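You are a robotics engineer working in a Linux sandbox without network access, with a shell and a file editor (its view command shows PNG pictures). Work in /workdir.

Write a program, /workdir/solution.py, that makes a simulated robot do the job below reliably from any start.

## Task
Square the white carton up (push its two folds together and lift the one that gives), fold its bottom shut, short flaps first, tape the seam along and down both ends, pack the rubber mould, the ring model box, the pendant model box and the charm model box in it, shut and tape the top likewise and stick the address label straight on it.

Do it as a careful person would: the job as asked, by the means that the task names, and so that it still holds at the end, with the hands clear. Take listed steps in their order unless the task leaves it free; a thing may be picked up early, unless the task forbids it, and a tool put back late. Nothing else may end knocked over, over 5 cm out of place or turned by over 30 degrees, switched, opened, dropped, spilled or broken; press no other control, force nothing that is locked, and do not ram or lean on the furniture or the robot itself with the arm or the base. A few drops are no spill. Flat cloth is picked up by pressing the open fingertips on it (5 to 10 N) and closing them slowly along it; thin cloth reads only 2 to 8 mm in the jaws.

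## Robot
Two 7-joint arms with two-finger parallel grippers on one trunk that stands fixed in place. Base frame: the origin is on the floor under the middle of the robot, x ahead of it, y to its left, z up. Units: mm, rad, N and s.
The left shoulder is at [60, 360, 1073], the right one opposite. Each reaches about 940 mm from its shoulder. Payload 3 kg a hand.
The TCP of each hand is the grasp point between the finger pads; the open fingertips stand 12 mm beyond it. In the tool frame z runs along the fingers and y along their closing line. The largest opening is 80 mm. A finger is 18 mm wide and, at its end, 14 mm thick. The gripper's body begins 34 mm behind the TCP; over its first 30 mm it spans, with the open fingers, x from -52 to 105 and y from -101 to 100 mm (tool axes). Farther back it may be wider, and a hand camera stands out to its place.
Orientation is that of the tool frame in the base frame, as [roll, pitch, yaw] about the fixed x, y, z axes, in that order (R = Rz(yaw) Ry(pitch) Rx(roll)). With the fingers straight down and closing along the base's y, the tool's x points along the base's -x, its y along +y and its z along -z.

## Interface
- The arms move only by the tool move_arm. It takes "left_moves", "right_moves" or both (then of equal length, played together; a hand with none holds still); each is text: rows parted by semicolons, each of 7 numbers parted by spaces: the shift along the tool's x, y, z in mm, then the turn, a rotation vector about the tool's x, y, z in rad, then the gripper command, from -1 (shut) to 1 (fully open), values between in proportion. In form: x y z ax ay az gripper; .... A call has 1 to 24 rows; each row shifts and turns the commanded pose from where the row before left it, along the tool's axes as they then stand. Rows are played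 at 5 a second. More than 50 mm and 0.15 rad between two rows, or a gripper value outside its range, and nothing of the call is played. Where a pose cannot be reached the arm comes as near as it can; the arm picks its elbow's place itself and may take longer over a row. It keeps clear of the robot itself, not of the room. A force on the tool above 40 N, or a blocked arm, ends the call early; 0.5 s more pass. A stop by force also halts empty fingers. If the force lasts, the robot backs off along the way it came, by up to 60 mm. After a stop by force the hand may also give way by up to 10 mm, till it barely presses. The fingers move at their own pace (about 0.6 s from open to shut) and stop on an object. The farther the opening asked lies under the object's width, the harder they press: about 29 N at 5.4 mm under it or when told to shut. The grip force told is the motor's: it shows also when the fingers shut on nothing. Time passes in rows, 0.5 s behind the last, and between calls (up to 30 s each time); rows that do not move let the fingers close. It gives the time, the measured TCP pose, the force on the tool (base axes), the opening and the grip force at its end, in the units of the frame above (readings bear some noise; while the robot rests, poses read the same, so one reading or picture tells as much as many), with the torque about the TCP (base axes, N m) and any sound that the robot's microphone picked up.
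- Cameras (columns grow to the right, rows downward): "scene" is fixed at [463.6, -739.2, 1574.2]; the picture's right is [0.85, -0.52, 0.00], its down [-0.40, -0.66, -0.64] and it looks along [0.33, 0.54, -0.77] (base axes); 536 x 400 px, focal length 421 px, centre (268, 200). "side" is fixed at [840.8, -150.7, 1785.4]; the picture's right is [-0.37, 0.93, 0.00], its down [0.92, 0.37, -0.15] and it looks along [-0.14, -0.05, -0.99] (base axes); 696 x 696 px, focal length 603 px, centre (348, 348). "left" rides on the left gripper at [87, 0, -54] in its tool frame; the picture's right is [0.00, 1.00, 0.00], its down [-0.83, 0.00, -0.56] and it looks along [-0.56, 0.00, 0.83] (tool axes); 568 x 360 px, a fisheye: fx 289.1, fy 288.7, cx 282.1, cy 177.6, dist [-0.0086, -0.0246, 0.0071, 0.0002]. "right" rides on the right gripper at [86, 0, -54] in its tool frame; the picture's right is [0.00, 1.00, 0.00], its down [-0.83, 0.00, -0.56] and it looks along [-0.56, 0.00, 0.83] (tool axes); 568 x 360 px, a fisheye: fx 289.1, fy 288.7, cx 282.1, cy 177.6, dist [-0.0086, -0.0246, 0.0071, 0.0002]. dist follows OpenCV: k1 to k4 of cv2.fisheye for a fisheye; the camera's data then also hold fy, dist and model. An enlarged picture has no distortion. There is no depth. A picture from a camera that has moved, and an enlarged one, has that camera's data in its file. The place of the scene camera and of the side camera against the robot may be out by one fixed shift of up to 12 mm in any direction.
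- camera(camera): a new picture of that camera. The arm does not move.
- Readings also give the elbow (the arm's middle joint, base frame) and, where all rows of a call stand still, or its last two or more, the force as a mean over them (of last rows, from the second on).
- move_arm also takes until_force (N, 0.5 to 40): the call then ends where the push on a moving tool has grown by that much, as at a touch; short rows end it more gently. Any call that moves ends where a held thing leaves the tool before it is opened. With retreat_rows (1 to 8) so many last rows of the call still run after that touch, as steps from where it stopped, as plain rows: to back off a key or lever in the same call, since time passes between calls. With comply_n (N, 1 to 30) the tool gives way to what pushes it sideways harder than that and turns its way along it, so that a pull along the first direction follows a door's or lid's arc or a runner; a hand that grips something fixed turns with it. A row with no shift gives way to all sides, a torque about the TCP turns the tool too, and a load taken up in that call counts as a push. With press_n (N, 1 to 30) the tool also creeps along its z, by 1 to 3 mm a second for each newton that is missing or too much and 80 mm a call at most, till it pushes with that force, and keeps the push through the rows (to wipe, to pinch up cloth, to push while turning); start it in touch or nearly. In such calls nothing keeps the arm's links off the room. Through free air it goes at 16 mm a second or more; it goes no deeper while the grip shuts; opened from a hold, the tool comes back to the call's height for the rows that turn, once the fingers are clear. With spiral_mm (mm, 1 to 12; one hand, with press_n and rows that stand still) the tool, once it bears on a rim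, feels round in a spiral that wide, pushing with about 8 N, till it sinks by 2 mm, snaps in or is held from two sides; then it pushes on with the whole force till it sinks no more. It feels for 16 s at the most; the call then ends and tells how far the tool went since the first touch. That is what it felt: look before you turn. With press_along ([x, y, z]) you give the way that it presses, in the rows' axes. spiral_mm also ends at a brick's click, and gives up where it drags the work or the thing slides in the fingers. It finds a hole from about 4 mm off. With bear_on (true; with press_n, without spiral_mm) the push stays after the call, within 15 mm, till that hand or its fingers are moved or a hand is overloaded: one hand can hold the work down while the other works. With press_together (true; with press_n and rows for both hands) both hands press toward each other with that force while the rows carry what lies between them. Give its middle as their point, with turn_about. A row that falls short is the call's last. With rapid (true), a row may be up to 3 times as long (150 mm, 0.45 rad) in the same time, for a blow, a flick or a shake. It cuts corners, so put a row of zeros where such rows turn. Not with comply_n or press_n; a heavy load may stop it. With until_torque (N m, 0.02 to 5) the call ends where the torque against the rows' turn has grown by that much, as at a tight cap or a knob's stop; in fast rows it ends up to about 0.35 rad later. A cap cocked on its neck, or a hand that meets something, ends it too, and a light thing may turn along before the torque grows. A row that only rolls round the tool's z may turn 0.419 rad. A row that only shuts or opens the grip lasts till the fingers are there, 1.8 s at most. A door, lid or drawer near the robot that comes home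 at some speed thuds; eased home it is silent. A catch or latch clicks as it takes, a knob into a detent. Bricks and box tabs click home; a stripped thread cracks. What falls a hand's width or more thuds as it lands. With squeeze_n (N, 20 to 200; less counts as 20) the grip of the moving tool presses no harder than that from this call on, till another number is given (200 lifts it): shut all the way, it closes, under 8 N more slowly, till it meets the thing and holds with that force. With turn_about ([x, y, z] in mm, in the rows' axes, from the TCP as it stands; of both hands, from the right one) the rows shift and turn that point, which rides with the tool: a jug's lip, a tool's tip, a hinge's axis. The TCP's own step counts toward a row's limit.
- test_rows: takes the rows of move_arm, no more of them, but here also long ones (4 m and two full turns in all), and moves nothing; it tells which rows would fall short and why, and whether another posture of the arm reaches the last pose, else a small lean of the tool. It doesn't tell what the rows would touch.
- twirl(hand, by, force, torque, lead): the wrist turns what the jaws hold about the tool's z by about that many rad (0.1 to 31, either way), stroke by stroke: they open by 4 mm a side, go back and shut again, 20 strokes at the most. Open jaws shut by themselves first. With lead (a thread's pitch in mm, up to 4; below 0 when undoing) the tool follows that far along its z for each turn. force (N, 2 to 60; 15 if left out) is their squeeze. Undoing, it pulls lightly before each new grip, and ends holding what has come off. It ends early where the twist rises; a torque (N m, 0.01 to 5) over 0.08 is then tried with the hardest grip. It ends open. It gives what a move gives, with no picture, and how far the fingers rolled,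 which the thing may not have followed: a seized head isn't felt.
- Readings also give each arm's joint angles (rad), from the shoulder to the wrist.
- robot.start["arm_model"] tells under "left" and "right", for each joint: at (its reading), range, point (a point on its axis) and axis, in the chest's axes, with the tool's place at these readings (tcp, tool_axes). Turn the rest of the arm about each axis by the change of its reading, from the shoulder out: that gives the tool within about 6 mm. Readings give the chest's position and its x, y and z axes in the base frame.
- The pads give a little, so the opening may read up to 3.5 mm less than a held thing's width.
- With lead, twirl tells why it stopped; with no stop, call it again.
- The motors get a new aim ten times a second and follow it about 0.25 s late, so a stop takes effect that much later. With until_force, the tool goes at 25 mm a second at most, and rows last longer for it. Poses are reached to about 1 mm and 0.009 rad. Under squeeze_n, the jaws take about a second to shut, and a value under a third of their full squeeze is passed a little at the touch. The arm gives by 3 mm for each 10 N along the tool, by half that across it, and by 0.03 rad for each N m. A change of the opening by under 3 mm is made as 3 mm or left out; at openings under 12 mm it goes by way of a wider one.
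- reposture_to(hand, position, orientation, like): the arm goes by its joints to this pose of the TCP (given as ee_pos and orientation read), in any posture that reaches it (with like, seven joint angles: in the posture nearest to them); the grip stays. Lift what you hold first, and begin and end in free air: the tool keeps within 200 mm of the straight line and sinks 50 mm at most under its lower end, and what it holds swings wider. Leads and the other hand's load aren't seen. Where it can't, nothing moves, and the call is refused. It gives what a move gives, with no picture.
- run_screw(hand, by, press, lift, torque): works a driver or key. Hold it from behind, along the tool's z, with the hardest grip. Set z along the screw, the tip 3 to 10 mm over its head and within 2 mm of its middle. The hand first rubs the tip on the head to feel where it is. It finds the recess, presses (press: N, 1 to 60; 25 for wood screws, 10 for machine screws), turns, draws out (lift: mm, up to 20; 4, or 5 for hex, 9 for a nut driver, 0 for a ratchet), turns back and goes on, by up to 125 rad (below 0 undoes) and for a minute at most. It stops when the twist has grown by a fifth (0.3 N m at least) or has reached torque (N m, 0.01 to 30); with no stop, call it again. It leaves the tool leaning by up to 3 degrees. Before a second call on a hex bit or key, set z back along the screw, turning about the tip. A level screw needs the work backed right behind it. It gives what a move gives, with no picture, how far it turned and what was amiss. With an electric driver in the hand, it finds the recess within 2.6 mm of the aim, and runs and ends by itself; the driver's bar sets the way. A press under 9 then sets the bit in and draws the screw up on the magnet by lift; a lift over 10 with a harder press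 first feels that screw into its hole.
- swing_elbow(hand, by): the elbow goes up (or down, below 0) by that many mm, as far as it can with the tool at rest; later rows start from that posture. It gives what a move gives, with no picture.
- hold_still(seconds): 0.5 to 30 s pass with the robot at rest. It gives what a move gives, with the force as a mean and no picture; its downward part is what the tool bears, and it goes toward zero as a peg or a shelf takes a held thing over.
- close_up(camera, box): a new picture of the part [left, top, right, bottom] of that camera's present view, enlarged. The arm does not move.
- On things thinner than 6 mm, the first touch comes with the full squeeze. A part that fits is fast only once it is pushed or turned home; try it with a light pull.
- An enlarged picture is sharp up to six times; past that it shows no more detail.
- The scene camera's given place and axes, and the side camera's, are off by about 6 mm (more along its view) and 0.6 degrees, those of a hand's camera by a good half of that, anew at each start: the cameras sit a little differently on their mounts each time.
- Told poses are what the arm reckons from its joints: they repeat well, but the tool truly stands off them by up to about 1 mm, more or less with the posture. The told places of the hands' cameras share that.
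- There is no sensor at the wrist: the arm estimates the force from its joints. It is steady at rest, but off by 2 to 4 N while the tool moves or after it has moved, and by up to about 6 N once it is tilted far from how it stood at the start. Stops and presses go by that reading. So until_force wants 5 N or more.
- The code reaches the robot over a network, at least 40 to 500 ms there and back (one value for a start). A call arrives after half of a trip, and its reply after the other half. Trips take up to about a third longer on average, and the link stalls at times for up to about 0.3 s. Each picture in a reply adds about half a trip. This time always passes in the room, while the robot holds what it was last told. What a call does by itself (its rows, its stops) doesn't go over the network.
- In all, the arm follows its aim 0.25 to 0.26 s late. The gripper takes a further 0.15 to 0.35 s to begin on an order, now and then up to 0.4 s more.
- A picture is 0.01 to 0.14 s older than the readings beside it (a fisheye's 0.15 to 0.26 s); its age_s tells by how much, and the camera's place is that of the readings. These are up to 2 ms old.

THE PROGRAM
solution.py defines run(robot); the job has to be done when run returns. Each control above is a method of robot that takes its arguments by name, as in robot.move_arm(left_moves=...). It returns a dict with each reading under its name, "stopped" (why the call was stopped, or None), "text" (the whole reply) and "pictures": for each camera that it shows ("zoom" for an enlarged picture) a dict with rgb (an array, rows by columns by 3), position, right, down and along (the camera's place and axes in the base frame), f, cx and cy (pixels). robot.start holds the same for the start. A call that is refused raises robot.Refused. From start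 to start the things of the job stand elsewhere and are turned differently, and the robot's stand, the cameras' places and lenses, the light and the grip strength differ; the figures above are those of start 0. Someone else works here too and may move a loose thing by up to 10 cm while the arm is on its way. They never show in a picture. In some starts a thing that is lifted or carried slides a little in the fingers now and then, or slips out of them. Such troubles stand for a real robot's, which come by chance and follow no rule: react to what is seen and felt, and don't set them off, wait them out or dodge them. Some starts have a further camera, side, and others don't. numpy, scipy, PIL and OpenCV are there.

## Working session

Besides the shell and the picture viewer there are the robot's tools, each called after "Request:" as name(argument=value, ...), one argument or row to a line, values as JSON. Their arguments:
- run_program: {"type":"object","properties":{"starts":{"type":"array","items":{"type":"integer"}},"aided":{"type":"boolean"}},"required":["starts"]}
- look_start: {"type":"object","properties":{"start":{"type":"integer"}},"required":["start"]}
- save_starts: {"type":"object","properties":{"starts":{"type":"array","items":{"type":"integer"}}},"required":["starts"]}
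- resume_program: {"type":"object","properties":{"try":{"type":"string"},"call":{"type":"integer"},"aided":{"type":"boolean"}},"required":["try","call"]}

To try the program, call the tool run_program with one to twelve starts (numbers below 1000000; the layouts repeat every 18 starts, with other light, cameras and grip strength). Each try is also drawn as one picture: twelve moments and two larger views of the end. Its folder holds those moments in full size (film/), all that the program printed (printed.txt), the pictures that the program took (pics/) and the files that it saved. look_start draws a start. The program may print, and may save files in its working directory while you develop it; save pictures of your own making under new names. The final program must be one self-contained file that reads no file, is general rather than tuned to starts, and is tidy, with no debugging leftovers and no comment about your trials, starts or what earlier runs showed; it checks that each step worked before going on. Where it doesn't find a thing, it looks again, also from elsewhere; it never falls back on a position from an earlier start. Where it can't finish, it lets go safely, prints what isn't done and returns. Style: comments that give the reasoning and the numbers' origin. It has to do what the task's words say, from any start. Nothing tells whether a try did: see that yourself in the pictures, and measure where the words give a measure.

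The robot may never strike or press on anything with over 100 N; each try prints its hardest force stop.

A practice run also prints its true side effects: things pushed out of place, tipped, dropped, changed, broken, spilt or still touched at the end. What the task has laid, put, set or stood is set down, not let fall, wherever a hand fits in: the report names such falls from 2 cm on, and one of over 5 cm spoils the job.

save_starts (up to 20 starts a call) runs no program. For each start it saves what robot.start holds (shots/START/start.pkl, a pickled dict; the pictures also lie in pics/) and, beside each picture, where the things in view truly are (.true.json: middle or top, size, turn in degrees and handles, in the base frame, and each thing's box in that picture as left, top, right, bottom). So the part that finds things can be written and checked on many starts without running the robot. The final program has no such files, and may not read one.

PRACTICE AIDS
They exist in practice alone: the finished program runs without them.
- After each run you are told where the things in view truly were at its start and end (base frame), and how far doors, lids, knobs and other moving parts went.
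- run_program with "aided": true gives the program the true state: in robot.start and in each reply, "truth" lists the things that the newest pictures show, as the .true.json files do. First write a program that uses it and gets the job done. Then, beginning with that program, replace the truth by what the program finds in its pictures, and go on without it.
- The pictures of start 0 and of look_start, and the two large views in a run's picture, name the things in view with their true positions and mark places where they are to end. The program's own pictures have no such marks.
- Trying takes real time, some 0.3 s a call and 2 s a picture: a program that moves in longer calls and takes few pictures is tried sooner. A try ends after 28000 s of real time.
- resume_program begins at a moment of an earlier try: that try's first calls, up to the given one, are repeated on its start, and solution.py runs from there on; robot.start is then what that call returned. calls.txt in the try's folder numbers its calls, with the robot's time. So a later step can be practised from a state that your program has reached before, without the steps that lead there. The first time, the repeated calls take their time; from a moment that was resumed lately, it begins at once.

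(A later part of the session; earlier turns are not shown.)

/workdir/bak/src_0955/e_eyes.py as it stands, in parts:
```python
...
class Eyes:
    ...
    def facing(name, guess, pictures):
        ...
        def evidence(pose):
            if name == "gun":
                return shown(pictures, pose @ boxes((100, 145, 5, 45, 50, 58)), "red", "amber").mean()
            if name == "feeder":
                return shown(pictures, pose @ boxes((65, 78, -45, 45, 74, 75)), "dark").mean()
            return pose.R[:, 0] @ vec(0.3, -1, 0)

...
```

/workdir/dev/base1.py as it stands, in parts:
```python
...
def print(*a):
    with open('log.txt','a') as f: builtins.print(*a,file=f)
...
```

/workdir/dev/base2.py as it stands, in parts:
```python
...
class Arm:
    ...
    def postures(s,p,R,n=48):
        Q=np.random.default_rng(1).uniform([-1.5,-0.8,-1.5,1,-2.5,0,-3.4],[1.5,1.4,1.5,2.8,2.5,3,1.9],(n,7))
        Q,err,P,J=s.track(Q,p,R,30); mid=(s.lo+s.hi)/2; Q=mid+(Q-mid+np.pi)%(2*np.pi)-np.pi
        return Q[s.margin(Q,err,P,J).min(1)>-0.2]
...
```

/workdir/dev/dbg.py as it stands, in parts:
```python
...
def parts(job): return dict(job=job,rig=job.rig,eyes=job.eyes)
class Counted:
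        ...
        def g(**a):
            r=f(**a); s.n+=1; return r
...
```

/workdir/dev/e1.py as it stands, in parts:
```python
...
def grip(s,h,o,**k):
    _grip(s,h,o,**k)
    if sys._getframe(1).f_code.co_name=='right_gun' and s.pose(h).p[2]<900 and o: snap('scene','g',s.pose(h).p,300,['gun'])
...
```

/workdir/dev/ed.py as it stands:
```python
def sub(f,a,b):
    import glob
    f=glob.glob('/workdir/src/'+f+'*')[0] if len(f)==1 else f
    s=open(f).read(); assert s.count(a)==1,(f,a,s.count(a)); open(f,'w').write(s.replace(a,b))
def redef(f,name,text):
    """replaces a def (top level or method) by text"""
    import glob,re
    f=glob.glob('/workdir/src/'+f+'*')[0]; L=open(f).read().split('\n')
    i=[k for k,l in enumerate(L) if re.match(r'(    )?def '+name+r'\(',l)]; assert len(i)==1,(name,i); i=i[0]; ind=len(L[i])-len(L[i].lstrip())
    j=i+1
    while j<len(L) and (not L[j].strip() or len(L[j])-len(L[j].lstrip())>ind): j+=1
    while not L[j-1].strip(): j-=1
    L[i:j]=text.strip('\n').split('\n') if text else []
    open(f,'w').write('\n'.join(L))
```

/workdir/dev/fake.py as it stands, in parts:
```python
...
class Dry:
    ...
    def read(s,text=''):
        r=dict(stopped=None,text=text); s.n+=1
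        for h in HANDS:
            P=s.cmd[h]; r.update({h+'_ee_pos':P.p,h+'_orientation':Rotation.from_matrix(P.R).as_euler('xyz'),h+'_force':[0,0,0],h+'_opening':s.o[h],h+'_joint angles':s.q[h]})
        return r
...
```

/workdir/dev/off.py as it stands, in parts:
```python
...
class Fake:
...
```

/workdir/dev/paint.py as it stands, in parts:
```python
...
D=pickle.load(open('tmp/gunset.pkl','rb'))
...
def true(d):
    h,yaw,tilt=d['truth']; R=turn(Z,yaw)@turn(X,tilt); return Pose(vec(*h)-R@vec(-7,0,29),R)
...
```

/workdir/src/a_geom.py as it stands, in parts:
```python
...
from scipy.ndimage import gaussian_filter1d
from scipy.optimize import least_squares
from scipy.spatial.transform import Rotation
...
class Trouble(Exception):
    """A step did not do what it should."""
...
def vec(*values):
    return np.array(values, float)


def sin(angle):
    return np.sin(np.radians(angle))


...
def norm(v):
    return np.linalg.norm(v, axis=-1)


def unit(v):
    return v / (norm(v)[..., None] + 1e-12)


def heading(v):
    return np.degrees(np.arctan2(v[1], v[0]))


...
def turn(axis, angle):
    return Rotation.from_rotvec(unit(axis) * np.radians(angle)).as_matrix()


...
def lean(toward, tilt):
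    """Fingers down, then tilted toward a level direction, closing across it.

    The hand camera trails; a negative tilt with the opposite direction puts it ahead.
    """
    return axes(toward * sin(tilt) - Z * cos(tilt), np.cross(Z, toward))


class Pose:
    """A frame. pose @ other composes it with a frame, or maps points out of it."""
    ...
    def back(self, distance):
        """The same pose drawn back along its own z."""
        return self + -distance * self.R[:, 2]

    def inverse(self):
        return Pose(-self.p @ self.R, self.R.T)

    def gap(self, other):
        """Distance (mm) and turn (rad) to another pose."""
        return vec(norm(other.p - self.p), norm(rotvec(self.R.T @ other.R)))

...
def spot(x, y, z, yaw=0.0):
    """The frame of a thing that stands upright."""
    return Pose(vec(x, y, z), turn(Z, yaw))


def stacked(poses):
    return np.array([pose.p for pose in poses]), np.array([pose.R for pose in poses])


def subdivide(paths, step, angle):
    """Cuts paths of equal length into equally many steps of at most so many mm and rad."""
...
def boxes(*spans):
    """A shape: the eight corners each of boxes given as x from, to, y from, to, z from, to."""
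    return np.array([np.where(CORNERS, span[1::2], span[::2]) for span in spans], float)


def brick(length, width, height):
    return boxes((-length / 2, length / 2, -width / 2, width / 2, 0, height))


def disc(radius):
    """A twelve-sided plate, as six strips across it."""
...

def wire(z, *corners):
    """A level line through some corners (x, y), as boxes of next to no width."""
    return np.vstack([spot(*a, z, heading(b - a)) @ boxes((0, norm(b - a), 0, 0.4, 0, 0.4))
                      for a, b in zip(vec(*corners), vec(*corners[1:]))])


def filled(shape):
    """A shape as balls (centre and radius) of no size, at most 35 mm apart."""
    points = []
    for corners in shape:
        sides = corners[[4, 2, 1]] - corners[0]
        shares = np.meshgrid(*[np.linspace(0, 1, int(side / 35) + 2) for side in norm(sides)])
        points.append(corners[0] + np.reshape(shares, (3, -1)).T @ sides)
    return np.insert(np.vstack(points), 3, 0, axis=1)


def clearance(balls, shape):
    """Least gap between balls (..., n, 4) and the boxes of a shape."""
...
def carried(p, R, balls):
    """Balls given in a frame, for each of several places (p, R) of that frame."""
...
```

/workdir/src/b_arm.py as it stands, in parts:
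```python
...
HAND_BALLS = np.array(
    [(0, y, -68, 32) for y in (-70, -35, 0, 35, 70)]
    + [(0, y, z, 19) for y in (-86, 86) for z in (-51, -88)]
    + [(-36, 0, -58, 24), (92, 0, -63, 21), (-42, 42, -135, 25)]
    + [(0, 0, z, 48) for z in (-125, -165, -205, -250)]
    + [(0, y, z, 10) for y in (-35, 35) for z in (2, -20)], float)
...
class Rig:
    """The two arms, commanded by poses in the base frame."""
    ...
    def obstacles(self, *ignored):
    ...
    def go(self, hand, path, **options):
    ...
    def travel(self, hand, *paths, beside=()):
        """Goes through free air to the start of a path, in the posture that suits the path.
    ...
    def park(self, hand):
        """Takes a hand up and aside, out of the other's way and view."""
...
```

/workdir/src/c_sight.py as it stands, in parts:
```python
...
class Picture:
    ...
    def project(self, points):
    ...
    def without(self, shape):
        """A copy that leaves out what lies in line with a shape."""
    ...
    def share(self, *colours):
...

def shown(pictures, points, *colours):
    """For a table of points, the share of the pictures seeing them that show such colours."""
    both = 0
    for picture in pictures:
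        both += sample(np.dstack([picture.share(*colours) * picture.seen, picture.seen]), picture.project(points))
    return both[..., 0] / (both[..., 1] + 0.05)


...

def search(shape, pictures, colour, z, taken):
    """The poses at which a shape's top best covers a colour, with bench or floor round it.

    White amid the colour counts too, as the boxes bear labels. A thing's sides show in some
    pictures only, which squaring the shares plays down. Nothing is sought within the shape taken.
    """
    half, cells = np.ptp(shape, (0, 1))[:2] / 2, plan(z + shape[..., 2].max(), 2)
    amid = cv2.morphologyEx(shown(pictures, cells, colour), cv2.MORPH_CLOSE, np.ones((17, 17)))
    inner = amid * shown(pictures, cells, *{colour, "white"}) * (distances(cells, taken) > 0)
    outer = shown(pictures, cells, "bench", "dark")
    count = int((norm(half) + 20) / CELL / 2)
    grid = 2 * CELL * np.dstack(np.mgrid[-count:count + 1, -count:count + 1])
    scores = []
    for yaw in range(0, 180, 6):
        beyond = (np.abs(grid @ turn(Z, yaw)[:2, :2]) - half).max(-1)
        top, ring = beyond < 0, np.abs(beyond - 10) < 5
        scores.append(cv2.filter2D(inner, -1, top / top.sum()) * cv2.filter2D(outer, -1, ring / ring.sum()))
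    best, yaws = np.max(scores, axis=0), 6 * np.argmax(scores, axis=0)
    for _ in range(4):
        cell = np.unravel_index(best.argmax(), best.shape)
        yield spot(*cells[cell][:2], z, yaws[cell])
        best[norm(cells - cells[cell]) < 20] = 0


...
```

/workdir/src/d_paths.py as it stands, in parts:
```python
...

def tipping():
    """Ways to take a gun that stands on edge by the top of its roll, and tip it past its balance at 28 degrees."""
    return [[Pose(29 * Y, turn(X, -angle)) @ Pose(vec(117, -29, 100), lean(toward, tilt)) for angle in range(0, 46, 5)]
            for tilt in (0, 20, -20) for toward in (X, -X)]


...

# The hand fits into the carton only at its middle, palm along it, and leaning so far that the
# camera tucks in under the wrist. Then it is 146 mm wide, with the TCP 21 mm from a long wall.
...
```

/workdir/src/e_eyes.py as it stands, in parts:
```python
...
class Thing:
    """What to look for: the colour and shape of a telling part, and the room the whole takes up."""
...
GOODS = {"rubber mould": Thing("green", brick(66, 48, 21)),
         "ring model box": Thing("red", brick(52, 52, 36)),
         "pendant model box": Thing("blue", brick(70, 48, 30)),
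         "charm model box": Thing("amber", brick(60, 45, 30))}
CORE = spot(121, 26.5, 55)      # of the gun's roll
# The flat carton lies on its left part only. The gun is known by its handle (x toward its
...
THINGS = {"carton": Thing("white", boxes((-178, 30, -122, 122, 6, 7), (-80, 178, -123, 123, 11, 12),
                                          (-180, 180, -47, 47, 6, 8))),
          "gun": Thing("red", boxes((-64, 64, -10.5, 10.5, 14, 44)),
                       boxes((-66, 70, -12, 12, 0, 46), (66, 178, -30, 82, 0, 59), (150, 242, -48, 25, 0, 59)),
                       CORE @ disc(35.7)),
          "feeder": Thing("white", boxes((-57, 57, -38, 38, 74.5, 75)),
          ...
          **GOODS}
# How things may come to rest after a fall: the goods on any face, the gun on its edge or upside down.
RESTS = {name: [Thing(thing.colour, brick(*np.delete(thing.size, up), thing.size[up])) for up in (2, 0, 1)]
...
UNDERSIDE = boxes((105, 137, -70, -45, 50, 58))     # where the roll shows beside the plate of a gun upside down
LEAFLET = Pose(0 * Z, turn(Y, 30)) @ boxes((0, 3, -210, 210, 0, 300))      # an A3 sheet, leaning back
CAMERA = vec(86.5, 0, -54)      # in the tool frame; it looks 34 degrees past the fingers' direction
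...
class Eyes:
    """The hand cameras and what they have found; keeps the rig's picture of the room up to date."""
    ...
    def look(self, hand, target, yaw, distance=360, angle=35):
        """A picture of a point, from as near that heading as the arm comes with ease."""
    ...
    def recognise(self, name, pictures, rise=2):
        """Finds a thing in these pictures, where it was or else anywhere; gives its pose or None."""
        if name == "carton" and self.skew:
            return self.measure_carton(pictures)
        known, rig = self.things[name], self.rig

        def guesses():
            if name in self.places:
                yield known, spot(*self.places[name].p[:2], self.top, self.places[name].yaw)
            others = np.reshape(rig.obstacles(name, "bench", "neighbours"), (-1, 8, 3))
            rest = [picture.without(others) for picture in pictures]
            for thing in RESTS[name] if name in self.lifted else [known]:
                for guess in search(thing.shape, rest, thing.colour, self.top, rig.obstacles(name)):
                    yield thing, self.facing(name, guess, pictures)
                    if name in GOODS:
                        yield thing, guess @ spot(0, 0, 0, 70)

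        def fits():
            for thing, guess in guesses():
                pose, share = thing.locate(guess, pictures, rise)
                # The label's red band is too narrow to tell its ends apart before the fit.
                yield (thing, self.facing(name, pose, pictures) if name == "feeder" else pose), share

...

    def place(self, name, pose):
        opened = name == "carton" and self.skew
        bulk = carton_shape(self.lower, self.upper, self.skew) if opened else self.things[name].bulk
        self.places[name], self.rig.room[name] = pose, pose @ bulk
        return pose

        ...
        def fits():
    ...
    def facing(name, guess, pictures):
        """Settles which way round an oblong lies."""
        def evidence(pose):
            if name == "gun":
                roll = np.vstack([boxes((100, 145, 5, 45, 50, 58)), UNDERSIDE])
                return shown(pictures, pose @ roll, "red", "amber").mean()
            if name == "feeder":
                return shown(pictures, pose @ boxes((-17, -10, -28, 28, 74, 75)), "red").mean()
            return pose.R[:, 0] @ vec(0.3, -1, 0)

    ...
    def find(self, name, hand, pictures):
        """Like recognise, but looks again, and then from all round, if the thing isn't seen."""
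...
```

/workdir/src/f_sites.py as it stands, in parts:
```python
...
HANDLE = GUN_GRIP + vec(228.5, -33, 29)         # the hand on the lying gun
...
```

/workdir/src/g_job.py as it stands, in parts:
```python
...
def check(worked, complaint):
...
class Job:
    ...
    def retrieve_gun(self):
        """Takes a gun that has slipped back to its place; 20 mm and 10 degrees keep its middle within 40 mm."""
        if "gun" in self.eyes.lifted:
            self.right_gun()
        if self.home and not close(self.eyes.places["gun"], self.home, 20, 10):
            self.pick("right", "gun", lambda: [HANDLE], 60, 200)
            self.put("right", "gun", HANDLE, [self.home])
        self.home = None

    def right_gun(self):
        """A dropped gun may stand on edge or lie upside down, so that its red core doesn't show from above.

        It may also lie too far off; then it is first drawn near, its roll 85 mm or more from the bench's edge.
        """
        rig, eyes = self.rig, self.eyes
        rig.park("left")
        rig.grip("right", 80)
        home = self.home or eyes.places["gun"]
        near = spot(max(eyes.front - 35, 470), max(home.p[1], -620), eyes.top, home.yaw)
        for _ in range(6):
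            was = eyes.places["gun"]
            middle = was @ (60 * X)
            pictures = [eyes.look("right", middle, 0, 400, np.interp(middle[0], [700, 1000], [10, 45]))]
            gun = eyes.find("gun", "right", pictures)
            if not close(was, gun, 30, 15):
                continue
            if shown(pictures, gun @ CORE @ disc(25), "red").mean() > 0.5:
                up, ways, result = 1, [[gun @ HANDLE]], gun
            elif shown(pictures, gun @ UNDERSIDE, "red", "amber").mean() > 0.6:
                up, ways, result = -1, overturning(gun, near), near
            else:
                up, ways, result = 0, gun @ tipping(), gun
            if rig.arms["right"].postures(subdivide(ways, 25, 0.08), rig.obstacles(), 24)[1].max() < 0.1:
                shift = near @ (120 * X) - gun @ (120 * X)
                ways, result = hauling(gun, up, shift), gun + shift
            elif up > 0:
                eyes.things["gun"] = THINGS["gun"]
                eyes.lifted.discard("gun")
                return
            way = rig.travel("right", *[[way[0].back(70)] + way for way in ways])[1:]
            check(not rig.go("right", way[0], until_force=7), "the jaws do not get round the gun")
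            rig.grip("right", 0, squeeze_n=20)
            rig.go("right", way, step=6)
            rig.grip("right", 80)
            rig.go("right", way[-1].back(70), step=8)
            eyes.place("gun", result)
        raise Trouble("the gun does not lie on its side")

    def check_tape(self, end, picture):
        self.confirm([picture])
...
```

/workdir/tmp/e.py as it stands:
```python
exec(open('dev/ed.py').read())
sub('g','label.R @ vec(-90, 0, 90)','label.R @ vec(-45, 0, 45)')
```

View /workdir/tmp/m.png

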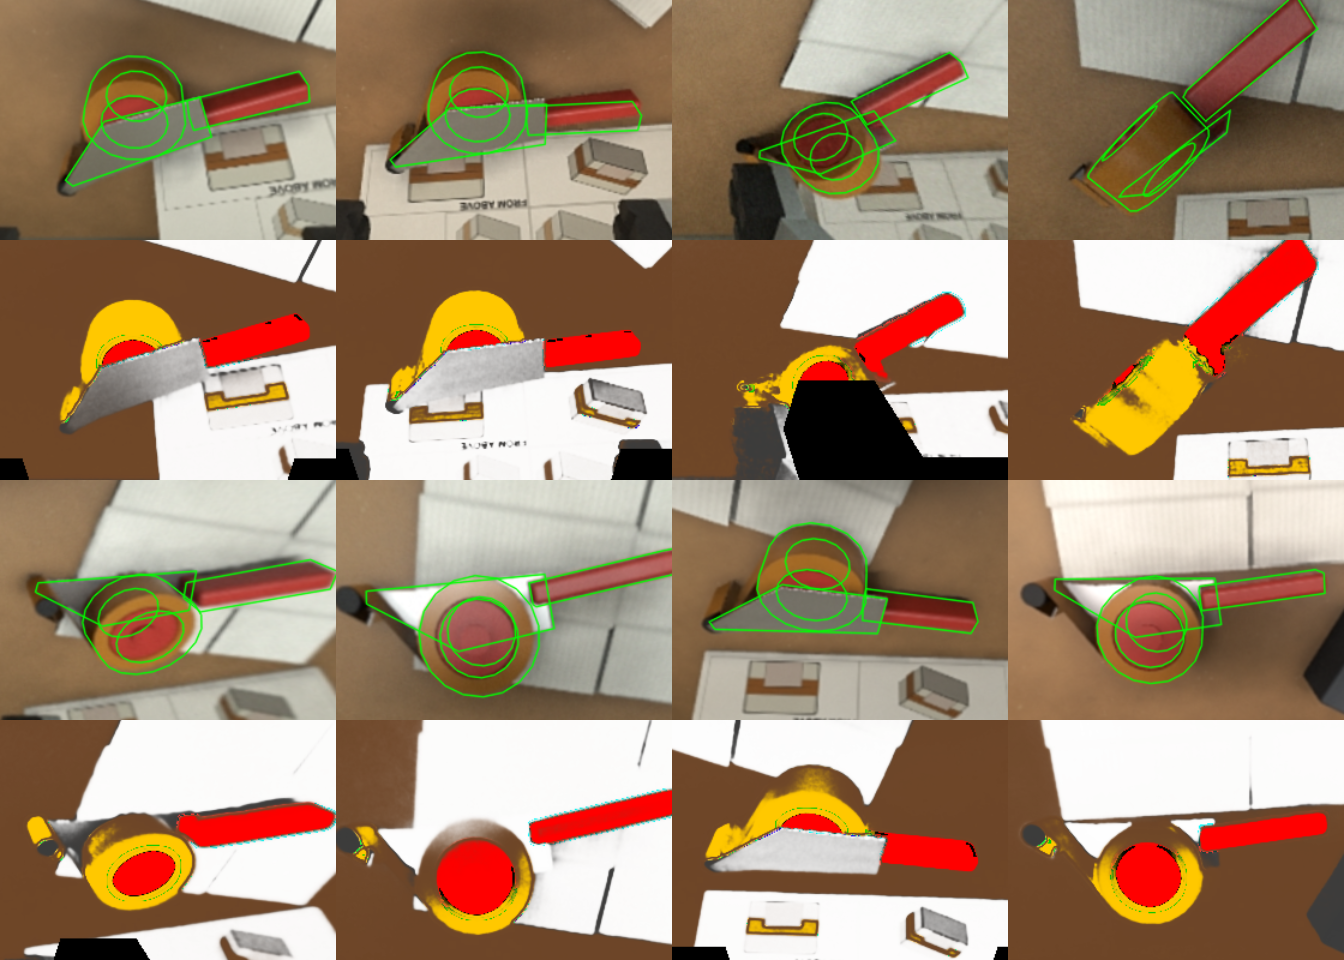

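```bash
cd /workdir && python3 - <<'P'
exec(open('dev/ed.py').read())
sub('c','def search(shape, pictures, colour, z, taken):\n    """The poses at which a shape\'s top best covers a colour, with bench or floor round it.','def search(shape, pictures, colour, z, taken, ground):\n    """The poses at which a shape\'s top best covers a colour, with the colours of the ground round it.')
sub('c','outer = shown(pictures, cells, "bench", "dark")','outer = shown(pictures, cells, *ground)')
sub('e','self.top, rig.obstacles(name)):','self.top, rig.obstacles(name), ("bench", "dark")):')
P
cat > dev/paint2.py <<'E'
NOMAIN=1
exec(open('/workdir/dev/paint.py').read())
from scipy.optimize import minimize
import sys
PARTS=[(("white","dark"),PARTS[1][1]),(("red",),PARTS[2][1]),(("red",),PARTS[0][1]),(("amber",),PARTS[3][1]),(("red",),PARTS[4][1])]
HULL=np.vstack([p for _,p in PARTS])
def tumble(guesses,pictures,z):
    votes=[np.array([2*picture.share(*colours)-1 for colours,_ in PARTS])*picture.seen for picture in pictures]
    for v,p in zip(votes,pictures): v[0]*=W0; v[3]+=W3*p.share('bench')*p.seen
    def tally(pose):
        got=[]
        for picture,vote in zip(pictures,votes):
            canvas=np.zeros(picture.seen.shape,np.uint8)
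            for k in range(len(PARTS))[::1 if (pose.inverse()@picture.pose.p)[2]>0 else -1]:
                cv2.fillConvexPoly(canvas,cv2.convexHull(np.int32(16*picture.project(pose@PARTS[k][1]))),k+1,shift=4)
            at=np.flatnonzero(canvas>0); got.append(vote.reshape(len(PARTS),-1)[canvas.flat[at]-1,at])
        return np.concatenate(got)
    def varied(pose,v):
        pose=pose@Pose(vec(80,0,29),Rotation.from_rotvec(v[2:]*(0.2,0.05,0.1)).as_matrix())@Pose(vec(-80,0,-29))
        return pose+vec(*10*v[:2],z-(pose@HULL)[:,2].min())
    out=[]
    for pose in sorted([varied(g,np.zeros(5)) for g in guesses],key=lambda p:-tally(p).sum())[:NB]:
        for _ in range(2):
            pose=varied(pose,minimize(lambda v:-tally(varied(pose,v)).sum(),np.zeros(5),method='Nelder-Mead',options=dict(initial_simplex=np.eye(6,5),maxfev=80)).x)
        out.append((tally(pose).sum(),pose))
    s,pose=max(out,key=lambda e:e[0]); t=tally(pose)
    return pose,s,np.mean(t>0),np.mean(t<0)
W0,W3,NB=0.3,0.6,4
def run(d,ks):
    pics=[d['pics'][k] for k in ks]; others=np.vstack([d['room'][n] for n in (*GOODS,'feeder')]); rest=[p.without(others) for p in pics]
    G=[g@spot(0,0,0,yaw)@Pose(29*Z,turn(X,roll))@Pose(-29*Z) for g in search(THINGS['gun'].shape,rest,'red',d['top'],[b for n,s in d['room'].items() if n!='gun' for b in s],('bench','dark','white')) for yaw in (0,180) for roll in (0,90,180,270)]
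    return tumble(G,rest,d['top'])
for d in D[int(sys.argv[1])::2]:
    T=true(d); print(d['run'],d['truth'])
    n=len(d['ns'])
    for ks in [(k,) for k in range(min(n,8))]+[(k,k+1) for k in range(min(n-1,5))]:
        t=time.time(); pose,s,a,b=run(d,ks)
        print('  ',[d['ns'][k] for k in ks],'score %5.0f good %.2f bad %.2f'%(s,a,b),'handle',(pose@vec(-7,0,29)-T@vec(-7,0,29)).round(),'nose',(pose@vec(228,-33,29)-T@vec(228,-33,29)).round(),'ang %.0f'%(pose.gap(T)[1]*57.3),'%.1fs'%(time.time()-t))
E
(OMP_NUM_THREADS=1 python3 dev/paint2.py 0 > tmp/a.txt 2>&1 & OMP_NUM_THREADS=1 python3 dev/paint2.py 1 > tmp/b.txt 2>&1; wait); cat tmp/a.txt tmp/b.txt
```

```text
118_start12 ((865, -320, 761), -73, 176)
   [78] score  4097 good 0.91 bad 0.08 handle [ 2. -2.  1.] nose [ 9.  1. 11.] ang 5 1.6s
   [83] score  5996 good 0.94 bad 0.06 handle [ 1. -3.  4.] nose [ 5. -1.  6.] ang 2 1.5s
   [87] score  5769 good 0.94 bad 0.06 handle [ 2. -3.  0.] nose [ 5. -1. 12.] ang 5 1.6s
   [91] score  5560 good 0.94 bad 0.06 handle [ 2. -2.  1.] nose [ 4. -1. 11.] ang 4 1.6s
   [96] score  1621 good 0.65 bad 0.35 handle [  14. -154.   24.] nose [-258.  143.  168.] ang 132 1.6s
   [100] score  2914 good 0.91 bad 0.09 handle [ 2. -3.  0.] nose [ 3. -2. 10.] ang 3 1.6s
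   [105] score  3009 good 0.90 bad 0.10 handle [ 1. -3.  1.] nose [ 7.  0. 10.] ang 4 1.6s
   [110] score  9432 good 0.93 bad 0.07 handle [ 2. -3.  0.] nose [ 4. -3. 12.] ang 4 1.7s
   [78, 83] score 10060 good 0.93 bad 0.06 handle [ 2. -2.  1.] nose [ 5. -1.  9.] ang 3 1.9s
   [83, 87] score 11737 good 0.94 bad 0.06 handle [ 2. -2.  2.] nose [ 5. -1.  9.] ang 4 2.0s
   [87, 91] score 11326 good 0.94 bad 0.06 handle [ 2. -2. -0.] nose [ 4. -1. 11.] ang 4 1.9s
   [91, 96] score  8704 good 0.84 bad 0.08 handle [ 3. -3. -1.] nose [ 0. -3. 20.] ang 6 1.9s
   [96, 100] score  6088 good 0.80 bad 0.08 handle [ 4. -3. -1.] nose [ 2. -4. 12.] ang 3 1.9s
118_start1 ((734, -350, 768), -51, 90)
   [80] score  3192 good 0.48 bad 0.12 handle [-3. -5.  6.] nose [-4. -8. 15.] ang 7 1.6s
   [86] score  8586 good 0.89 bad 0.11 handle [-4.  0. 22.] nose [-2.  4. 11.] ang 3 1.6s
   [91] score  7247 good 0.91 bad 0.09 handle [-4.  1. 15.] nose [ 0.  5. 11.] ang 3 1.7s
   [80, 86] score 11573 good 0.73 bad 0.10 handle [ 0. -1.  1.] nose [ 3.  0. 11.] ang 3 1.9s
   [86, 91] score 15801 good 0.91 bad 0.09 handle [-3.  1. 15.] nose [-1.  4. 11.] ang 3 1.9s
118_start16 ((642, -214, 783), -77, 2)
   [78] score  6192 good 0.80 bad 0.20 handle [ 6.  2. -9.] nose [  3.   2. -14.] ang 2 1.7s
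   [84] score  5460 good 0.74 bad 0.26 handle [ 2. -2. -3.] nose [  2.  -2. -14.] ang 3 1.6s
   [88] score  7680 good 0.82 bad 0.18 handle [ 5. -3. -7.] nose [  2.  -3. -13.] ang 6 1.7s
   [78, 84] score 11553 good 0.76 bad 0.24 handle [ 2. -2. -4.] nose [  2.  -1. -14.] ang 2 1.9s
   [84, 88] score 12929 good 0.77 bad 0.23 handle [ 3. -2. -2.] nose [  2.  -2. -13.] ang 4 1.9s
118_start15 ((935, -163, 765), -99, 173)
   [80] score  3069 good 0.77 bad 0.14 handle [ 3. -1. -2.] nose [11. -1.  5.] ang 5 1.6s
   [85] score  4858 good 0.82 bad 0.18 handle [ 0. -2.  0.] nose [ 6. -3.  4.] ang 2 1.6s
   [89] score  5759 good 0.83 bad 0.17 handle [-1. -2.  2.] nose [ 9. -2.  2.] ang 4 1.6s
   [80, 85] score  7894 good 0.80 bad 0.17 handle [ 1. -2. -1.] nose [11. -2.  4.] ang 5 1.9s
   [85, 89] score 10620 good 0.83 bad 0.17 handle [-1. -2.  1.] nose [ 7. -2.  3.] ang 3 1.8s
118_start5 ((898, -198, 769), -87, 180)
   [79] score    36 good 0.01 bad 0.00 handle [-42.   6.  41.] nose [121. 331. -26.] ang 134 1.6s
   [84] score  2738 good 0.74 bad 0.07 handle [ 43. -33.   6.] nose [-55. -25.  63.] ang 35 1.6s
   [90] score  5821 good 0.96 bad 0.04 handle [-9. -4. -7.] nose [-1. -1. 23.] ang 7 1.6s
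   [94] score  5121 good 0.95 bad 0.05 handle [-10.  -2.  -5.] nose [-6.  1. 33.] ang 9 1.6s
   [99] score  5872 good 0.97 bad 0.03 handle [-8. -4. -9.] nose [ 4. -1. 12.] ang 6 1.6s
   [104] score  1683 good 0.35 bad 0.07 handle [-8. -4. -4.] nose [ 1.  1. 29.] ang 13 1.6s
   [108] score  4585 good 0.96 bad 0.04 handle [-8. -3. -7.] nose [ 0.  1. 23.] ang 8 1.6s
   [113] score   544 good 0.13 bad 0.01 handle [-11.  10.  -5.] nose [-93. 477.  12.] ang 176 1.6s
   [79, 84] score  1395 good 0.52 bad 0.19 handle [-113. -112.   77.] nose [71. 90. 24.] ang 76 1.9s
   [84, 90] score  8720 good 0.84 bad 0.03 handle [-7. -4. -9.] nose [ 3. -1. 11.] ang 6 1.9s
   [90, 94] score 10913 good 0.96 bad 0.04 handle [-7. -3. -8.] nose [ 1. -0. 17.] ang 6 1.9s
   [94, 99] score 10960 good 0.97 bad 0.03 handle [-8. -4. -8.] nose [ 4.  0. 14.] ang 6 1.9s
   [99, 104] score  7413 good 0.74 bad 0.05 handle [-7. -4. -8.] nose [ 5. -0. 17.] ang 7 1.9s
118_start1 ((738, -348, 768), -48, 90)
   [125] score  5483 good 0.83 bad 0.09 handle [-14.  -2.  20.] nose [-8.  5. 12.] ang 3 1.6s
   [131] score 111405 good 0.81 bad 0.09 handle [ 1. -0.  0.] nose [-2. -5. 13.] ang 4 2.5s
   [138] score 12159 good 0.66 bad 0.27 handle [3. 2. 3.] nose [-5. -6. 11.] ang 4 1.7s
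   [142] score 31177 good 0.95 bad 0.01 handle [10. -4.  6.] nose [-327.  326.   34.] ang 178 1.9s
   [125, 131] score 117095 good 0.82 bad 0.09 handle [ 1. -0.  0.] nose [ 2. -1. 12.] ang 3 2.8s
   [131, 138] score 122900 good 0.78 bad 0.12 handle [ 1. -0.  1.] nose [-0. -3. 13.] ang 3 2.6s
   [138, 142] score 41306 good 0.63 bad 0.29 handle [ 1. -1.  0.] nose [-5. -9. 13.] ang 4 2.2s
118_start16 ((941, -342, 769), 103, 0)
   [217] score  1143 good 0.19 bad 0.01 handle [-33. 125.  -1.] nose [  19. -343.   36.] ang 176 1.6s
   [222] score   723 good 0.13 bad 0.01 handle [-19. -19.  22.] nose [ 25. -20.  11.] ang 17 1.6s
   [227] score  4230 good 0.89 bad 0.11 handle [-1. -0. -1.] nose [-3. -0. -1.] ang 2 1.6s
   [231] score 14133 good 0.89 bad 0.08 handle [-2.  1. -1.] nose [-5.  1. -1.] ang 1 1.7s
   [236] score  2312 good 0.64 bad 0.10 handle [-45. 136.  10.] nose [-116. -298.  106.] ang 160 1.6s
   [240] score  3078 good 0.87 bad 0.13 handle [-4. -1.  4.] nose [-3. -1. -1.] ang 4 1.6s
   [269] score  1501 good 0.46 bad 0.23 handle [-20. 191.  -1.] nose [-189. -180.   46.] ang 121 1.5s
   [273] score   717 good 0.13 bad 0.01 handle [-15. -16.  18.] nose [ 29. -17.  -1.] ang 13 1.5s
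   [217, 222] score   957 good 0.10 bad 0.00 handle [-71.  80.  63.] nose [ 178. -154.   -1.] ang 95 1.8s
   [222, 227] score  4866 good 0.48 bad 0.07 handle [-2. -0. -1.] nose [ 7.  0. -0.] ang 2 1.7s
   [227, 231] score 18351 good 0.89 bad 0.08 handle [-2.  1. -1.] nose [-7.  0. -1.] ang 3 1.8s
   [231, 236] score 16985 good 0.81 bad 0.07 handle [-2.  1. -1.] nose [-5.  1. -1.] ang 2 1.8s
   [236, 240] score  5936 good 0.68 bad 0.09 handle [-12.  -6.  12.] nose [-0. -5. -1.] ang 4 1.7s
118_start9 ((618, -263, 769), -82, 0)
   [80] score  2473 good 0.65 bad 0.32 handle [-11. -42.  22.] nose [ 56. -27. -29.] ang 126 1.5s
   [87] score  5753 good 0.78 bad 0.22 handle [ 2. -1. -0.] nose [ 3. -1. -0.] ang 6 1.5s
   [80, 87] score 11485 good 0.80 bad 0.19 handle [ 2. -1. -1.] nose [ 1. -1.  0.] ang 3 1.7s
```

```bash
cd /workdir && cp -r src bak/src_c19a && cat dev/ed.py && python3 - <<'P'
exec(open('dev/ed.py').read())
sub('a','from scipy.optimize import least_squares','from scipy.optimize import least_squares, minimize')
s=open('src/a_geom.py').read(); i=s.index('def wire('); j=s.index('def filled(')
open('src/a_geom.py','w').write(s[:i]+s[j:])
sub('c','def shown(pictures, points, *colours):','''def match(parts, guesses, pictures, z):
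    """Fits the pose of a thing that may rest any way up at a height, by painting it over the pictures.

    Its parts are convex and listed from its underside up, each with its corners and a vote for
    each colour; colours not named vote -1. Gives the pose and the votes of the pixels painted.
    """
    corners = np.vstack([part for part, _ in parts])
    middle = Pose(corners.mean(0))
    tables = [np.array([sum((vote + 1) * picture.share(colour) for colour, vote in votes.items()) - 1
                        for _, votes in parts]) * picture.seen for picture in pictures]

    def painted(pose):
        cast = []
        for picture, table in zip(pictures, tables):
            canvas = np.zeros(picture.seen.shape, np.uint8)
            for k in range(len(parts))[::1 if (pose.inverse() @ picture.pose.p)[2] > 0 else -1]:
                hull = cv2.convexHull(np.int32(16 * picture.project(pose @ parts[k][0])))
                cv2.fillConvexPoly(canvas, hull, k + 1, shift=4)
            pixels = np.flatnonzero(canvas > 0)
            cast.append(table.reshape(len(parts), -1)[canvas.flat[pixels] - 1, pixels])
        return np.concatenate(cast)

    def cost(pose):
        return -painted(pose).sum()

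    def varied(pose, change):
        """A unit of each change moves the ends of an oblong thing by some 10 mm."""
        R = Rotation.from_rotvec(change[2:] * (0.2, 0.05, 0.1)).as_matrix()
        pose = pose @ Pose(middle.p, R) @ middle.inverse()
        return pose + vec(*10 * change[:2], z - (pose @ corners)[:, 2].min())

    def improved(pose):
        return varied(pose, minimize(lambda change: cost(varied(pose, change)), np.zeros(5), method="Nelder-Mead",
                                     options={"initial_simplex": np.eye(6, 5), "maxfev": 80}).x)

    hopeful = sorted((varied(guess, np.zeros(5)) for guess in guesses), key=cost)[:6]
    best = min((improved(improved(pose)) for pose in hopeful), key=cost)
    return best, painted(best)


def shown(pictures, points, *colours):''')
s=open('src/e_eyes.py').read()
i=s.index('# How things may come to rest'); j=s.index('LEAFLET = ')
s=s[:i]+'''# After a fall the goods may rest on any face.
RESTS = {name: [Thing(thing.colour, brick(*np.delete(thing.size, up), thing.size[up])) for up in (2, 0, 1)]
         for name, thing in GOODS.items()}
# The gun's plate, handle and roll, with the core's two ends. Grey says little, as the carton is
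# grey too, and glare may turn the tape the colour of the bench.
RIM_OF_ROLL = np.array([turn(Z, angle) @ X for angle in range(0, 360, 20)])
GUN_PARTS = [(vec((230, -28, 1), (150, 41, 1), (46, 40, 1), (46, -15, 1), (226, -40, 1)), {"white": 0.2, "dark": 0.2}),
             (AXLE + 35.7 * RIM_OF_ROLL - 25 * Z, {"red": 1}),
             (THINGS["gun"].shape[0], {"red": 1}),
             (np.vstack([AXLE + 55 * RIM_OF_ROLL + z * Z for z in (-24, 24)]), {"amber": 1, "bench": -0.4}),
             (AXLE + 35.7 * RIM_OF_ROLL + 25 * Z, {"red": 1})]
'''+s[j:]
open('src/e_eyes.py','w').write(s)
sub('e','CORE = spot(121, 26.5, 55)      # of the gun\'s roll','AXLE = vec(121, 26.5, 29)       # the middle of the gun\'s roll')
sub('e','CORE @ disc(35.7)),','disc(35.7) + AXLE + 26 * Z),')
sub('e','''                roll = np.vstack([boxes((100, 145, 5, 45, 50, 58)), UNDERSIDE])
                return shown(pictures, pose @ roll, "red", "amber").mean()''','''                return shown(pictures, pose @ boxes((100, 145, 5, 45, 50, 58)), "red", "amber").mean()''')
s=open('src/e_eyes.py').read()
i=s.index('        known, rig = self.things[name], self.rig'); j=s.index('        def fits():\n            for thing, guess')
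s=s[:i]+'''        if name == "gun" and name in self.lifted:
            return self.measure_fallen_gun(pictures)
        known = self.things[name]

        def guesses():
            if name in self.places:
                yield known, spot(*self.places[name].p[:2], self.top, self.places[name].yaw)
            for thing in RESTS[name] if name in self.lifted else [known]:
                for guess in self.candidates(name, thing, pictures):
                    yield thing, self.facing(name, guess, pictures)
                    if name in GOODS:
                        yield thing, guess @ spot(0, 0, 0, 70)

'''+s[j:]
s=s.replace('''    def place(self, name, pose):''','''    def candidates(self, name, thing, pictures):
        """Where a thing may be, going by its colour. What has fallen may lie on or before the white things."""
        white = ["carton", "leaflet"] * (name in self.lifted)
        others = np.reshape(self.rig.obstacles(name, "bench", "neighbours", *white), (-1, 8, 3))
        return search(thing.shape, [picture.without(others) for picture in pictures], thing.colour, self.top,
                      self.rig.obstacles(name), ["bench", "dark"] + ["white"] * bool(white))

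    def measure_fallen_gun(self, pictures):
        """The gun may lie any way up. A third of it, at 400 mm, has some 2000 pixels."""
        guesses = [handle @ Pose(0 * Z, turn(Z, yaw) @ turn(X, roll)) @ Pose(-29 * Z)
                   for handle in self.candidates("gun", THINGS["gun"], pictures)
                   for yaw in (0, 180) for roll in (0, 90, 180, 270)]
        pose, votes = match(GUN_PARTS, guesses, pictures, self.top)
        if votes.sum() > max(2000, 0.45 * np.abs(votes).sum()):
            on_side = pose.R[2, 2] > 0.5
            return self.place("gun", spot(*(pose @ (29 * Z))[:2], self.top, pose.yaw) if on_side else pose)

    def place(self, name, pose):''')
open('src/e_eyes.py','w').write(s)

s=open('src/d_paths.py').read()
i=s.index('def tipping():'); j=s.index('# The hand fits into the carton only')
s=s[:i]+'''def tipping(gun, top):
    """Ways to take a gun that stands on edge by the top of its roll, and tip it onto its plate (base frame).

    It balances on the plate's rim, 29 mm from its middle, at 28 degrees.
    """
    foot = spot(*(gun @ AXLE)[:2], top, heading(gun.R[:, 2]) + 90)
    return foot @ [[Pose(29 * Y, turn(X, -angle)) @ Pose(vec(0, -29, 100), lean(toward, tilt))
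                    for angle in range(0, 46, 5)] for tilt in (0, 20, -20) for toward in (X, -X)]


def overturning(gun, goal):
    """Ways to turn back a gun that lies upside down, and lay it at a goal (base frame).

    It swivels in a light grip on the end of its handle, 292 mm from its nose. So the hand raises it
    till it hangs, turns round, leans to swing the nose out, and lays it down nose first.
    """
    start = spot(*(gun @ (29 * Z))[:2], goal.p[2], gun.yaw)

    def way(toward, swing):
        yield start @ Pose(vec(-50, 0, 27), lean(toward, 0))
        for share in np.linspace(0, 1, 4):
            middle = (1 - share) * (start @ vec(80, 0, 350)) + share * (goal @ vec(80, 0, 350))
            yield Pose(middle, lean(turn(Z, gun.yaw + share * swing) @ toward, 0))
        for pitch in range(90, -1, -10):
            end = vec(242, 0, 30 * (pitch > 80)) + turn(Y, pitch) @ vec(-292, 0, 29)
            yield goal @ Pose(end, turn(Y, -min(pitch, 45)) @ lean(-toward, 0))

    return [list(way(toward, (goal.yaw - gun.yaw + 180) % 360 - back)) for toward in (-X, X) for back in (0, 360)]


def hauling(gun, goal):
    """Ways to draw the gun to a point on the bench by its handle or by its roller (base frame).

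    That end is raised a little, and the hand turns as the other trails; else the gun would pry
    the jaws open. Leaning, the hand reaches up to 90 mm farther, but its lower finger needs room.
    """
    def way(end, tail, sense, tilt):
        for share in np.linspace(0, 1, 9):
            level = ((1 - share) * end + share * goal) * (1, 1, 0)
            along = unit(tail * (1, 1, 0) - level)
            tail = level + 270 * along
            height = goal[2] + 24 + tilt / 2 + 40 * sin(180 * share)
            yield Pose(level + height * Z, turn(Y, (share - 1) * tilt) @ lean(sense * along, 0))

    ends = gun @ vec((-40, 0, 29), (231, -34, 29))
    return [list(way(*ends[::order], sense, tilt)) for tilt in (0, 15, 25, 35) for order in (1, -1) for sense in (1, -1)]


'''+s[j:]
open('src/d_paths.py','w').write(s)
redef('g','right_gun','''    def right_gun(self):
        """A dropped gun may stand on edge or lie upside down.

        If it lies too far off or hemmed in, it is first drawn near, its roll 85 mm or more from the bench's edge.
        """
        rig, eyes = self.rig, self.eyes
        rig.park("left")
        rig.grip("right", 80)
        home = self.home or eyes.places["gun"]
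        near = spot(max(eyes.front - 35, 470), max(home.p[1], -620), eyes.top, home.yaw)

        def rated(ways):
            ease = rig.arms["right"].postures(subdivide(ways, 25, 0.08), rig.obstacles(), 24)[1]
            room = clearance(carried(*stacked([way[0] for way in ways]), HAND_BALLS), rig.obstacles("bench", "gun"))
            return np.minimum(100 * ease, room + 10)

        for _ in range(6):
            middle = eyes.places["gun"] @ vec(80, 0, 29)
            slant = np.interp(middle[0], [700, 1000], [15, 45])
            gun = eyes.find("gun", "right", [eyes.look("right", middle, yaw, 400, slant) for yaw in (-30, 30)])
            if norm(gun @ vec(80, 0, 29) - middle) > 100:       # too far aside to be seen well
                continue
            up = round(gun.R[2, 2])
            ways = [[gun @ HANDLE]] if up > 0 else overturning(gun, near) if up else tipping(gun, eyes.top)
            opening, result = (60, near) if up else (80, gun)
            if rated(ways).max() < 10:
                ways, opening, result = hauling(gun, near @ (50 * X)), 60, near
            elif up > 0:
                eyes.lifted.discard("gun")
                return
            rates = rated(ways)
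            rig.grip("right", opening)
            way = rig.travel("right", *[[way[0].back(70)] + way for way, rate in zip(ways, rates)
                                        if rate >= min(rates.max(), 10)])[1:]
            check(not rig.go("right", way[0], until_force=7), "the jaws do not get round the gun")
            rig.grip("right", 0, squeeze_n=20)
            rig.go("right", way, step=6)
            rig.grip("right", 80)
            rig.go("right", way[-1].back(70), step=8)
            eyes.place("gun", result)
        raise Trouble("the gun does not lie on its side")
''')
P
grep -n "UNDERSIDE\|CORE\|EDGEWAYS\|PLATE\|wire" src/*.py; sed -n '/def right_gun/,/def check_tape/p' src/g_job.py | tail -8
```

```text
def sub(f,a,b):
    import glob
    f=glob.glob('/workdir/src/'+f+'*')[0] if len(f)==1 else f
    s=open(f).read(); assert s.count(a)==1,(f,a,s.count(a)); open(f,'w').write(s.replace(a,b))
def redef(f,name,text):
    """replaces a def (top level or method) by text"""
    import glob,re
    f=glob.glob('/workdir/src/'+f+'*')[0]; L=open(f).read().split('\n')
    i=[k for k,l in enumerate(L) if re.match(r'(    )?def '+name+r'\(',l)]; assert len(i)==1,(name,i); i=i[0]; ind=len(L[i])-len(L[i].lstrip())
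    j=i+1
    while j<len(L) and (not L[j].strip() or len(L[j])-len(L[j].lstrip())>ind): j+=1
    while not L[j-1].strip(): j-=1
    L[i:j]=text.strip('\n').split('\n') if text else []
    open(f,'w').write('\n'.join(L))
            rig.grip("right", 0, squeeze_n=20)
            rig.go("right", way, step=6)
            rig.grip("right", 80)
            rig.go("right", way[-1].back(70), step=8)
            eyes.place("gun", result)
        raise Trouble("the gun does not lie on its side")

    def check_tape(self, end, picture):
```

```bash
cd /workdir && python3 - <<'P'
exec(open('dev/ed.py').read())
sub('e','on_side = pose.R[2, 2] > 0.5','on_side = pose.R[2, 2] > 0.95')
sub('g','''            up = round(gun.R[2, 2])
            ways = [[gun @ HANDLE]] if up > 0 else overturning(gun, near) if up else tipping(gun, eyes.top)
            opening, result = (60, near) if up else (80, gun)
            if rated(ways).max() < 10:
                ways, opening, result = hauling(gun, near @ (50 * X)), 60, near
            elif up > 0:
''','''            up = gun.R[2, 2]
            if abs(up) < 0.3:
                ways, opening, result = tipping(gun, eyes.top), 80, gun
            else:
                ways, opening, result = [[gun @ HANDLE]] if up > 0 else overturning(gun, near), 60, near
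            if 0.3 < abs(up) < 0.95 or rated(ways).max() < 10:
                ways, opening, result = hauling(gun, near @ (50 * X)), 60, near
            elif up > 0.3:
''')
sub('g','''        If it lies too far off or hemmed in, it is first drawn near, its roll 85 mm or more from the bench's edge.
''','''        If it is too far off, hemmed in or propped against something, it is first drawn to a place
        with its roll 85 mm or more from the bench's edge.
''')
sub('d','''            level = ((1 - share) * end + share * goal) * (1, 1, 0)
            along = unit(tail * (1, 1, 0) - level)
            tail = level + 270 * along
            height = goal[2] + 24 + tilt / 2 + 40 * sin(180 * share)
            yield Pose(level + height * Z, turn(Y, (share - 1) * tilt) @ lean(sense * along, 0))
''','''            at = (1 - share) * end + share * goal
            along = unit((tail - at) * (1, 1, 0))
            tail = at + 270 * along
            lift = max(goal[2] + 24 + (1 - share) * tilt / 2 - at[2], 0) + 40 * sin(180 * share)
            yield Pose(at + lift * Z, turn(Y, (share - 1) * tilt) @ lean(sense * along, 0))
''')
P
cat > dev/paint3.py <<'E'
NOMAIN=1
exec(open('/workdir/dev/paint.py').read())
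import sys
_match=match; LAST={}
def match(*a):
    r=_match(*a); LAST['v']=r[1]; LAST['p']=r[0]; return r
for d in D[int(sys.argv[1])::2]:
    T=true(d); print(d['run'],d['truth']); n=len(d['ns'])
    rig=Rig(Fake()); e=Eyes(rig); rig.room=dict(d['room']); e.top=d['top']; e.lifted.add('gun')
    for ks in [(k,) for k in range(min(n,8))]+[(k,k+1) for k in range(min(n-1,4))]:
        t=time.time(); r=e.recognise('gun',[d['pics'][k] for k in ks]); pose=r or LAST['p']; v=LAST['v']
        print('  ',[d['ns'][k] for k in ks],'ok' if r else 'NO','%5.0f %.2f'%(v.sum(),v.sum()/np.abs(v).sum()),'h',(pose@vec(-40,0,29)-T@vec(-40,0,29)).round(),'n',(pose@vec(228,-33,29)-T@vec(228,-33,29)).round(),'%.0f'%(pose.gap(T)[1]*57.3))
E
(OMP_NUM_THREADS=1 python3 dev/paint3.py 0 > tmp/a.txt 2>&1 & OMP_NUM_THREADS=1 python3 dev/paint3.py 1 > tmp/b.txt 2>&1; wait); cat tmp/a.txt tmp/b.txt | tr -s ' ' | sed 's/\.\([] ]\)/\1/g'
```

```text
118_start12 ((865, -320, 761), -73, 176)
 [78] ok 3592 0.82 h [-1 -4 3] n [8 0 6] 2
 [83] ok 5189 0.86 h [ 1 -3 4] n [ 5 -1 5] 1
 [87] ok 4813 0.83 h [ 1 -2 1] n [ 3 -1 8] 2
 [91] ok 4671 0.84 h [ 1 -2 2] n [ 3 -1 7] 1
 [96] NO 1640 0.55 h [ 68 -207 6] n [-244 137 159] 131
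 [100] ok 2421 0.77 h [ 1 -2 4] n [ 0 -3 5] 1
 [105] ok 2632 0.81 h [-0 -2 1] n [-1 -2 8] 2
 [110] ok 7769 0.80 h [ 2 -3 0] n [-1 -4 9] 2
 [78, 83] ok 8717 0.84 h [ 1 -2 2] n [ 3 -1 7] 1
 [83, 87] ok 10004 0.84 h [ 1 -2 3] n [ 4 -1 6] 1
 [87, 91] ok 9479 0.83 h [ 1 -2 1] n [ 4 -1 7] 2
 [91, 96] ok 7104 0.80 h [ 1 -3 2] n [ 1 -3 7] 2
118_start1 ((734, -350, 768), -51, 90)
 [80] ok 2906 0.72 h [ 3 -1 -4] n [12 6 9] 10
 [86] ok 8399 0.88 h [-3 1 20] n [-2 3 11] 3
 [91] ok 7070 0.89 h [-2 1 10] n [ 1 3 11] 3
 [80, 86] ok 11060 0.84 h [ 1 -2 -1] n [ 4 -1 11] 3
 [86, 91] ok 15413 0.89 h [-3 1 14] n [ 0 4 11] 3
118_start16 ((642, -214, 783), -77, 2)
 [78] ok 5831 0.74 h [ 7 4 -14] n [ 6 4 -13] 2
 [84] ok 5140 0.60 h [ 2 -2 -14] n [ 2 -2 -13] 2
 [88] ok 7274 0.78 h [ 4 -2 -14] n [ 2 -2 -13] 2
 [78, 84] ok 10837 0.64 h [ 2 -2 -14] n [ 2 -2 -13] 2
 [84, 88] ok 12261 0.68 h [ 2 -2 -14] n [ 2 -2 -13] 2
118_start15 ((935, -163, 765), -99, 173)
 [80] ok 2757 0.75 h [-0 -5 -1] n [ 6 -5 4] 2
 [85] ok 4148 0.70 h [ 0 -2 -1] n [ 4 -3 5] 2
 [89] ok 4981 0.71 h [-2 -2 2] n [ 5 -2 3] 2
 [80, 85] ok 6911 0.72 h [-0 -2 -2] n [ 4 -2 5] 2
 [85, 89] ok 9119 0.70 h [-1 -2 0] n [ 4 -2 4] 1
118_start5 ((898, -198, 769), -87, 180)
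 [79] NO 42 0.93 h [-72 -42 49] n [125 317 -18] 141
 [84] ok 2377 0.66 h [ 67 -183 -2] n [-161 -63 136] 66
 [90] ok 5191 0.93 h [-12 -3 -8] n [ 8 1 -1] 5
 [94] ok 4572 0.92 h [-12 -3 -5] n [ 8 2 -4] 6
 [99] ok 5051 0.92 h [ -9 -7 -11] n [ 2 -4 15] 7
 [104] NO 1617 0.67 h [-14 -4 -4] n [ 8 2 18] 10
 [108] ok 4111 0.92 h [ -7 -4 -12] n [ 6 -1 5] 5
 [113] NO 616 0.93 h [ -0 -49 -10] n [-186 439 56] 175
 [79, 84] NO 803 0.40 h [-144 -137 153] n [ 25 159 -5] 90
 [84, 90] ok 7795 0.94 h [ -9 -4 -12] n [ 5 -1 6] 6
 [90, 94] ok 9745 0.92 h [-12 -3 -7] n [ 8 1 -2] 6
 [94, 99] ok 9565 0.93 h [ -9 -3 -12] n [ 4 -0 8] 5
118_start1 ((738, -348, 768), -48, 90)
 [125] ok 5272 0.87 h [-1 0 3] n [-1 -1 12] 2
 [131] ok 110614 0.90 h [ 1 0 -2] n [ 1 -2 12] 3
 [138] ok 9417 0.47 h [ 4 -1 -1] n [ -7 -12 12] 4
 [142] ok 29714 0.98 h [ 53 -53 5] n [-327 326 34] 178
 [125, 131] ok 115856 0.90 h [ 1 -0 -1] n [ 1 -2 12] 3
 [131, 138] ok 118467 0.82 h [ 1 -0 -1] n [ 2 -1 12] 3
 [138, 142] ok 32411 0.47 h [ 3 -0 -1] n [-11 -14 14] 6
118_start16 ((941, -342, 769), 103, 0)
 [217] NO 1007 0.82 h [-47 194 -10] n [ 7 -342 18] 180
 [222] NO 717 0.85 h [-21 -16 20] n [ 21 -16 -1] 11
 [227] ok 4075 0.87 h [-0 1 0] n [-10 -0 0] 2
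 [231] ok 13940 0.92 h [-2 2 0] n [-9 1 0] 2
 [236] NO 974 0.87 h [-44 188 -2] n [-104 -316 98] 164
 [240] ok 2998 0.86 h [-3 -1 0] n [-2 -0 0] 0
 [269] NO 1081 0.37 h [ -2 246 -8] n [-187 -181 43] 122
 [273] NO 734 0.94 h [-14 -11 12] n [ 2 -10 -3] 40
 [217, 222] ok 3460 0.83 h [-7 -3 0] n [ 1 -3 0] 2
 [222, 227] ok 4682 0.83 h [-3 -0 0] n [5 1 0] 2
 [227, 231] ok 18003 0.91 h [-1 2 0] n [-9 1 0] 2
 [231, 236] ok 16715 0.91 h [-1 1 0] n [-7 1 0] 1
118_start9 ((618, -263, 769), -82, 0)
 [80] ok 5627 0.78 h [ 2 -1 0] n [-5 -1 0] 2
 [87] ok 5341 0.71 h [ 1 -1 0] n [ 3 -1 0] 0
 [80, 87] ok 10871 0.74 h [ 3 -1 0] n [ 1 -1 0] 0
```

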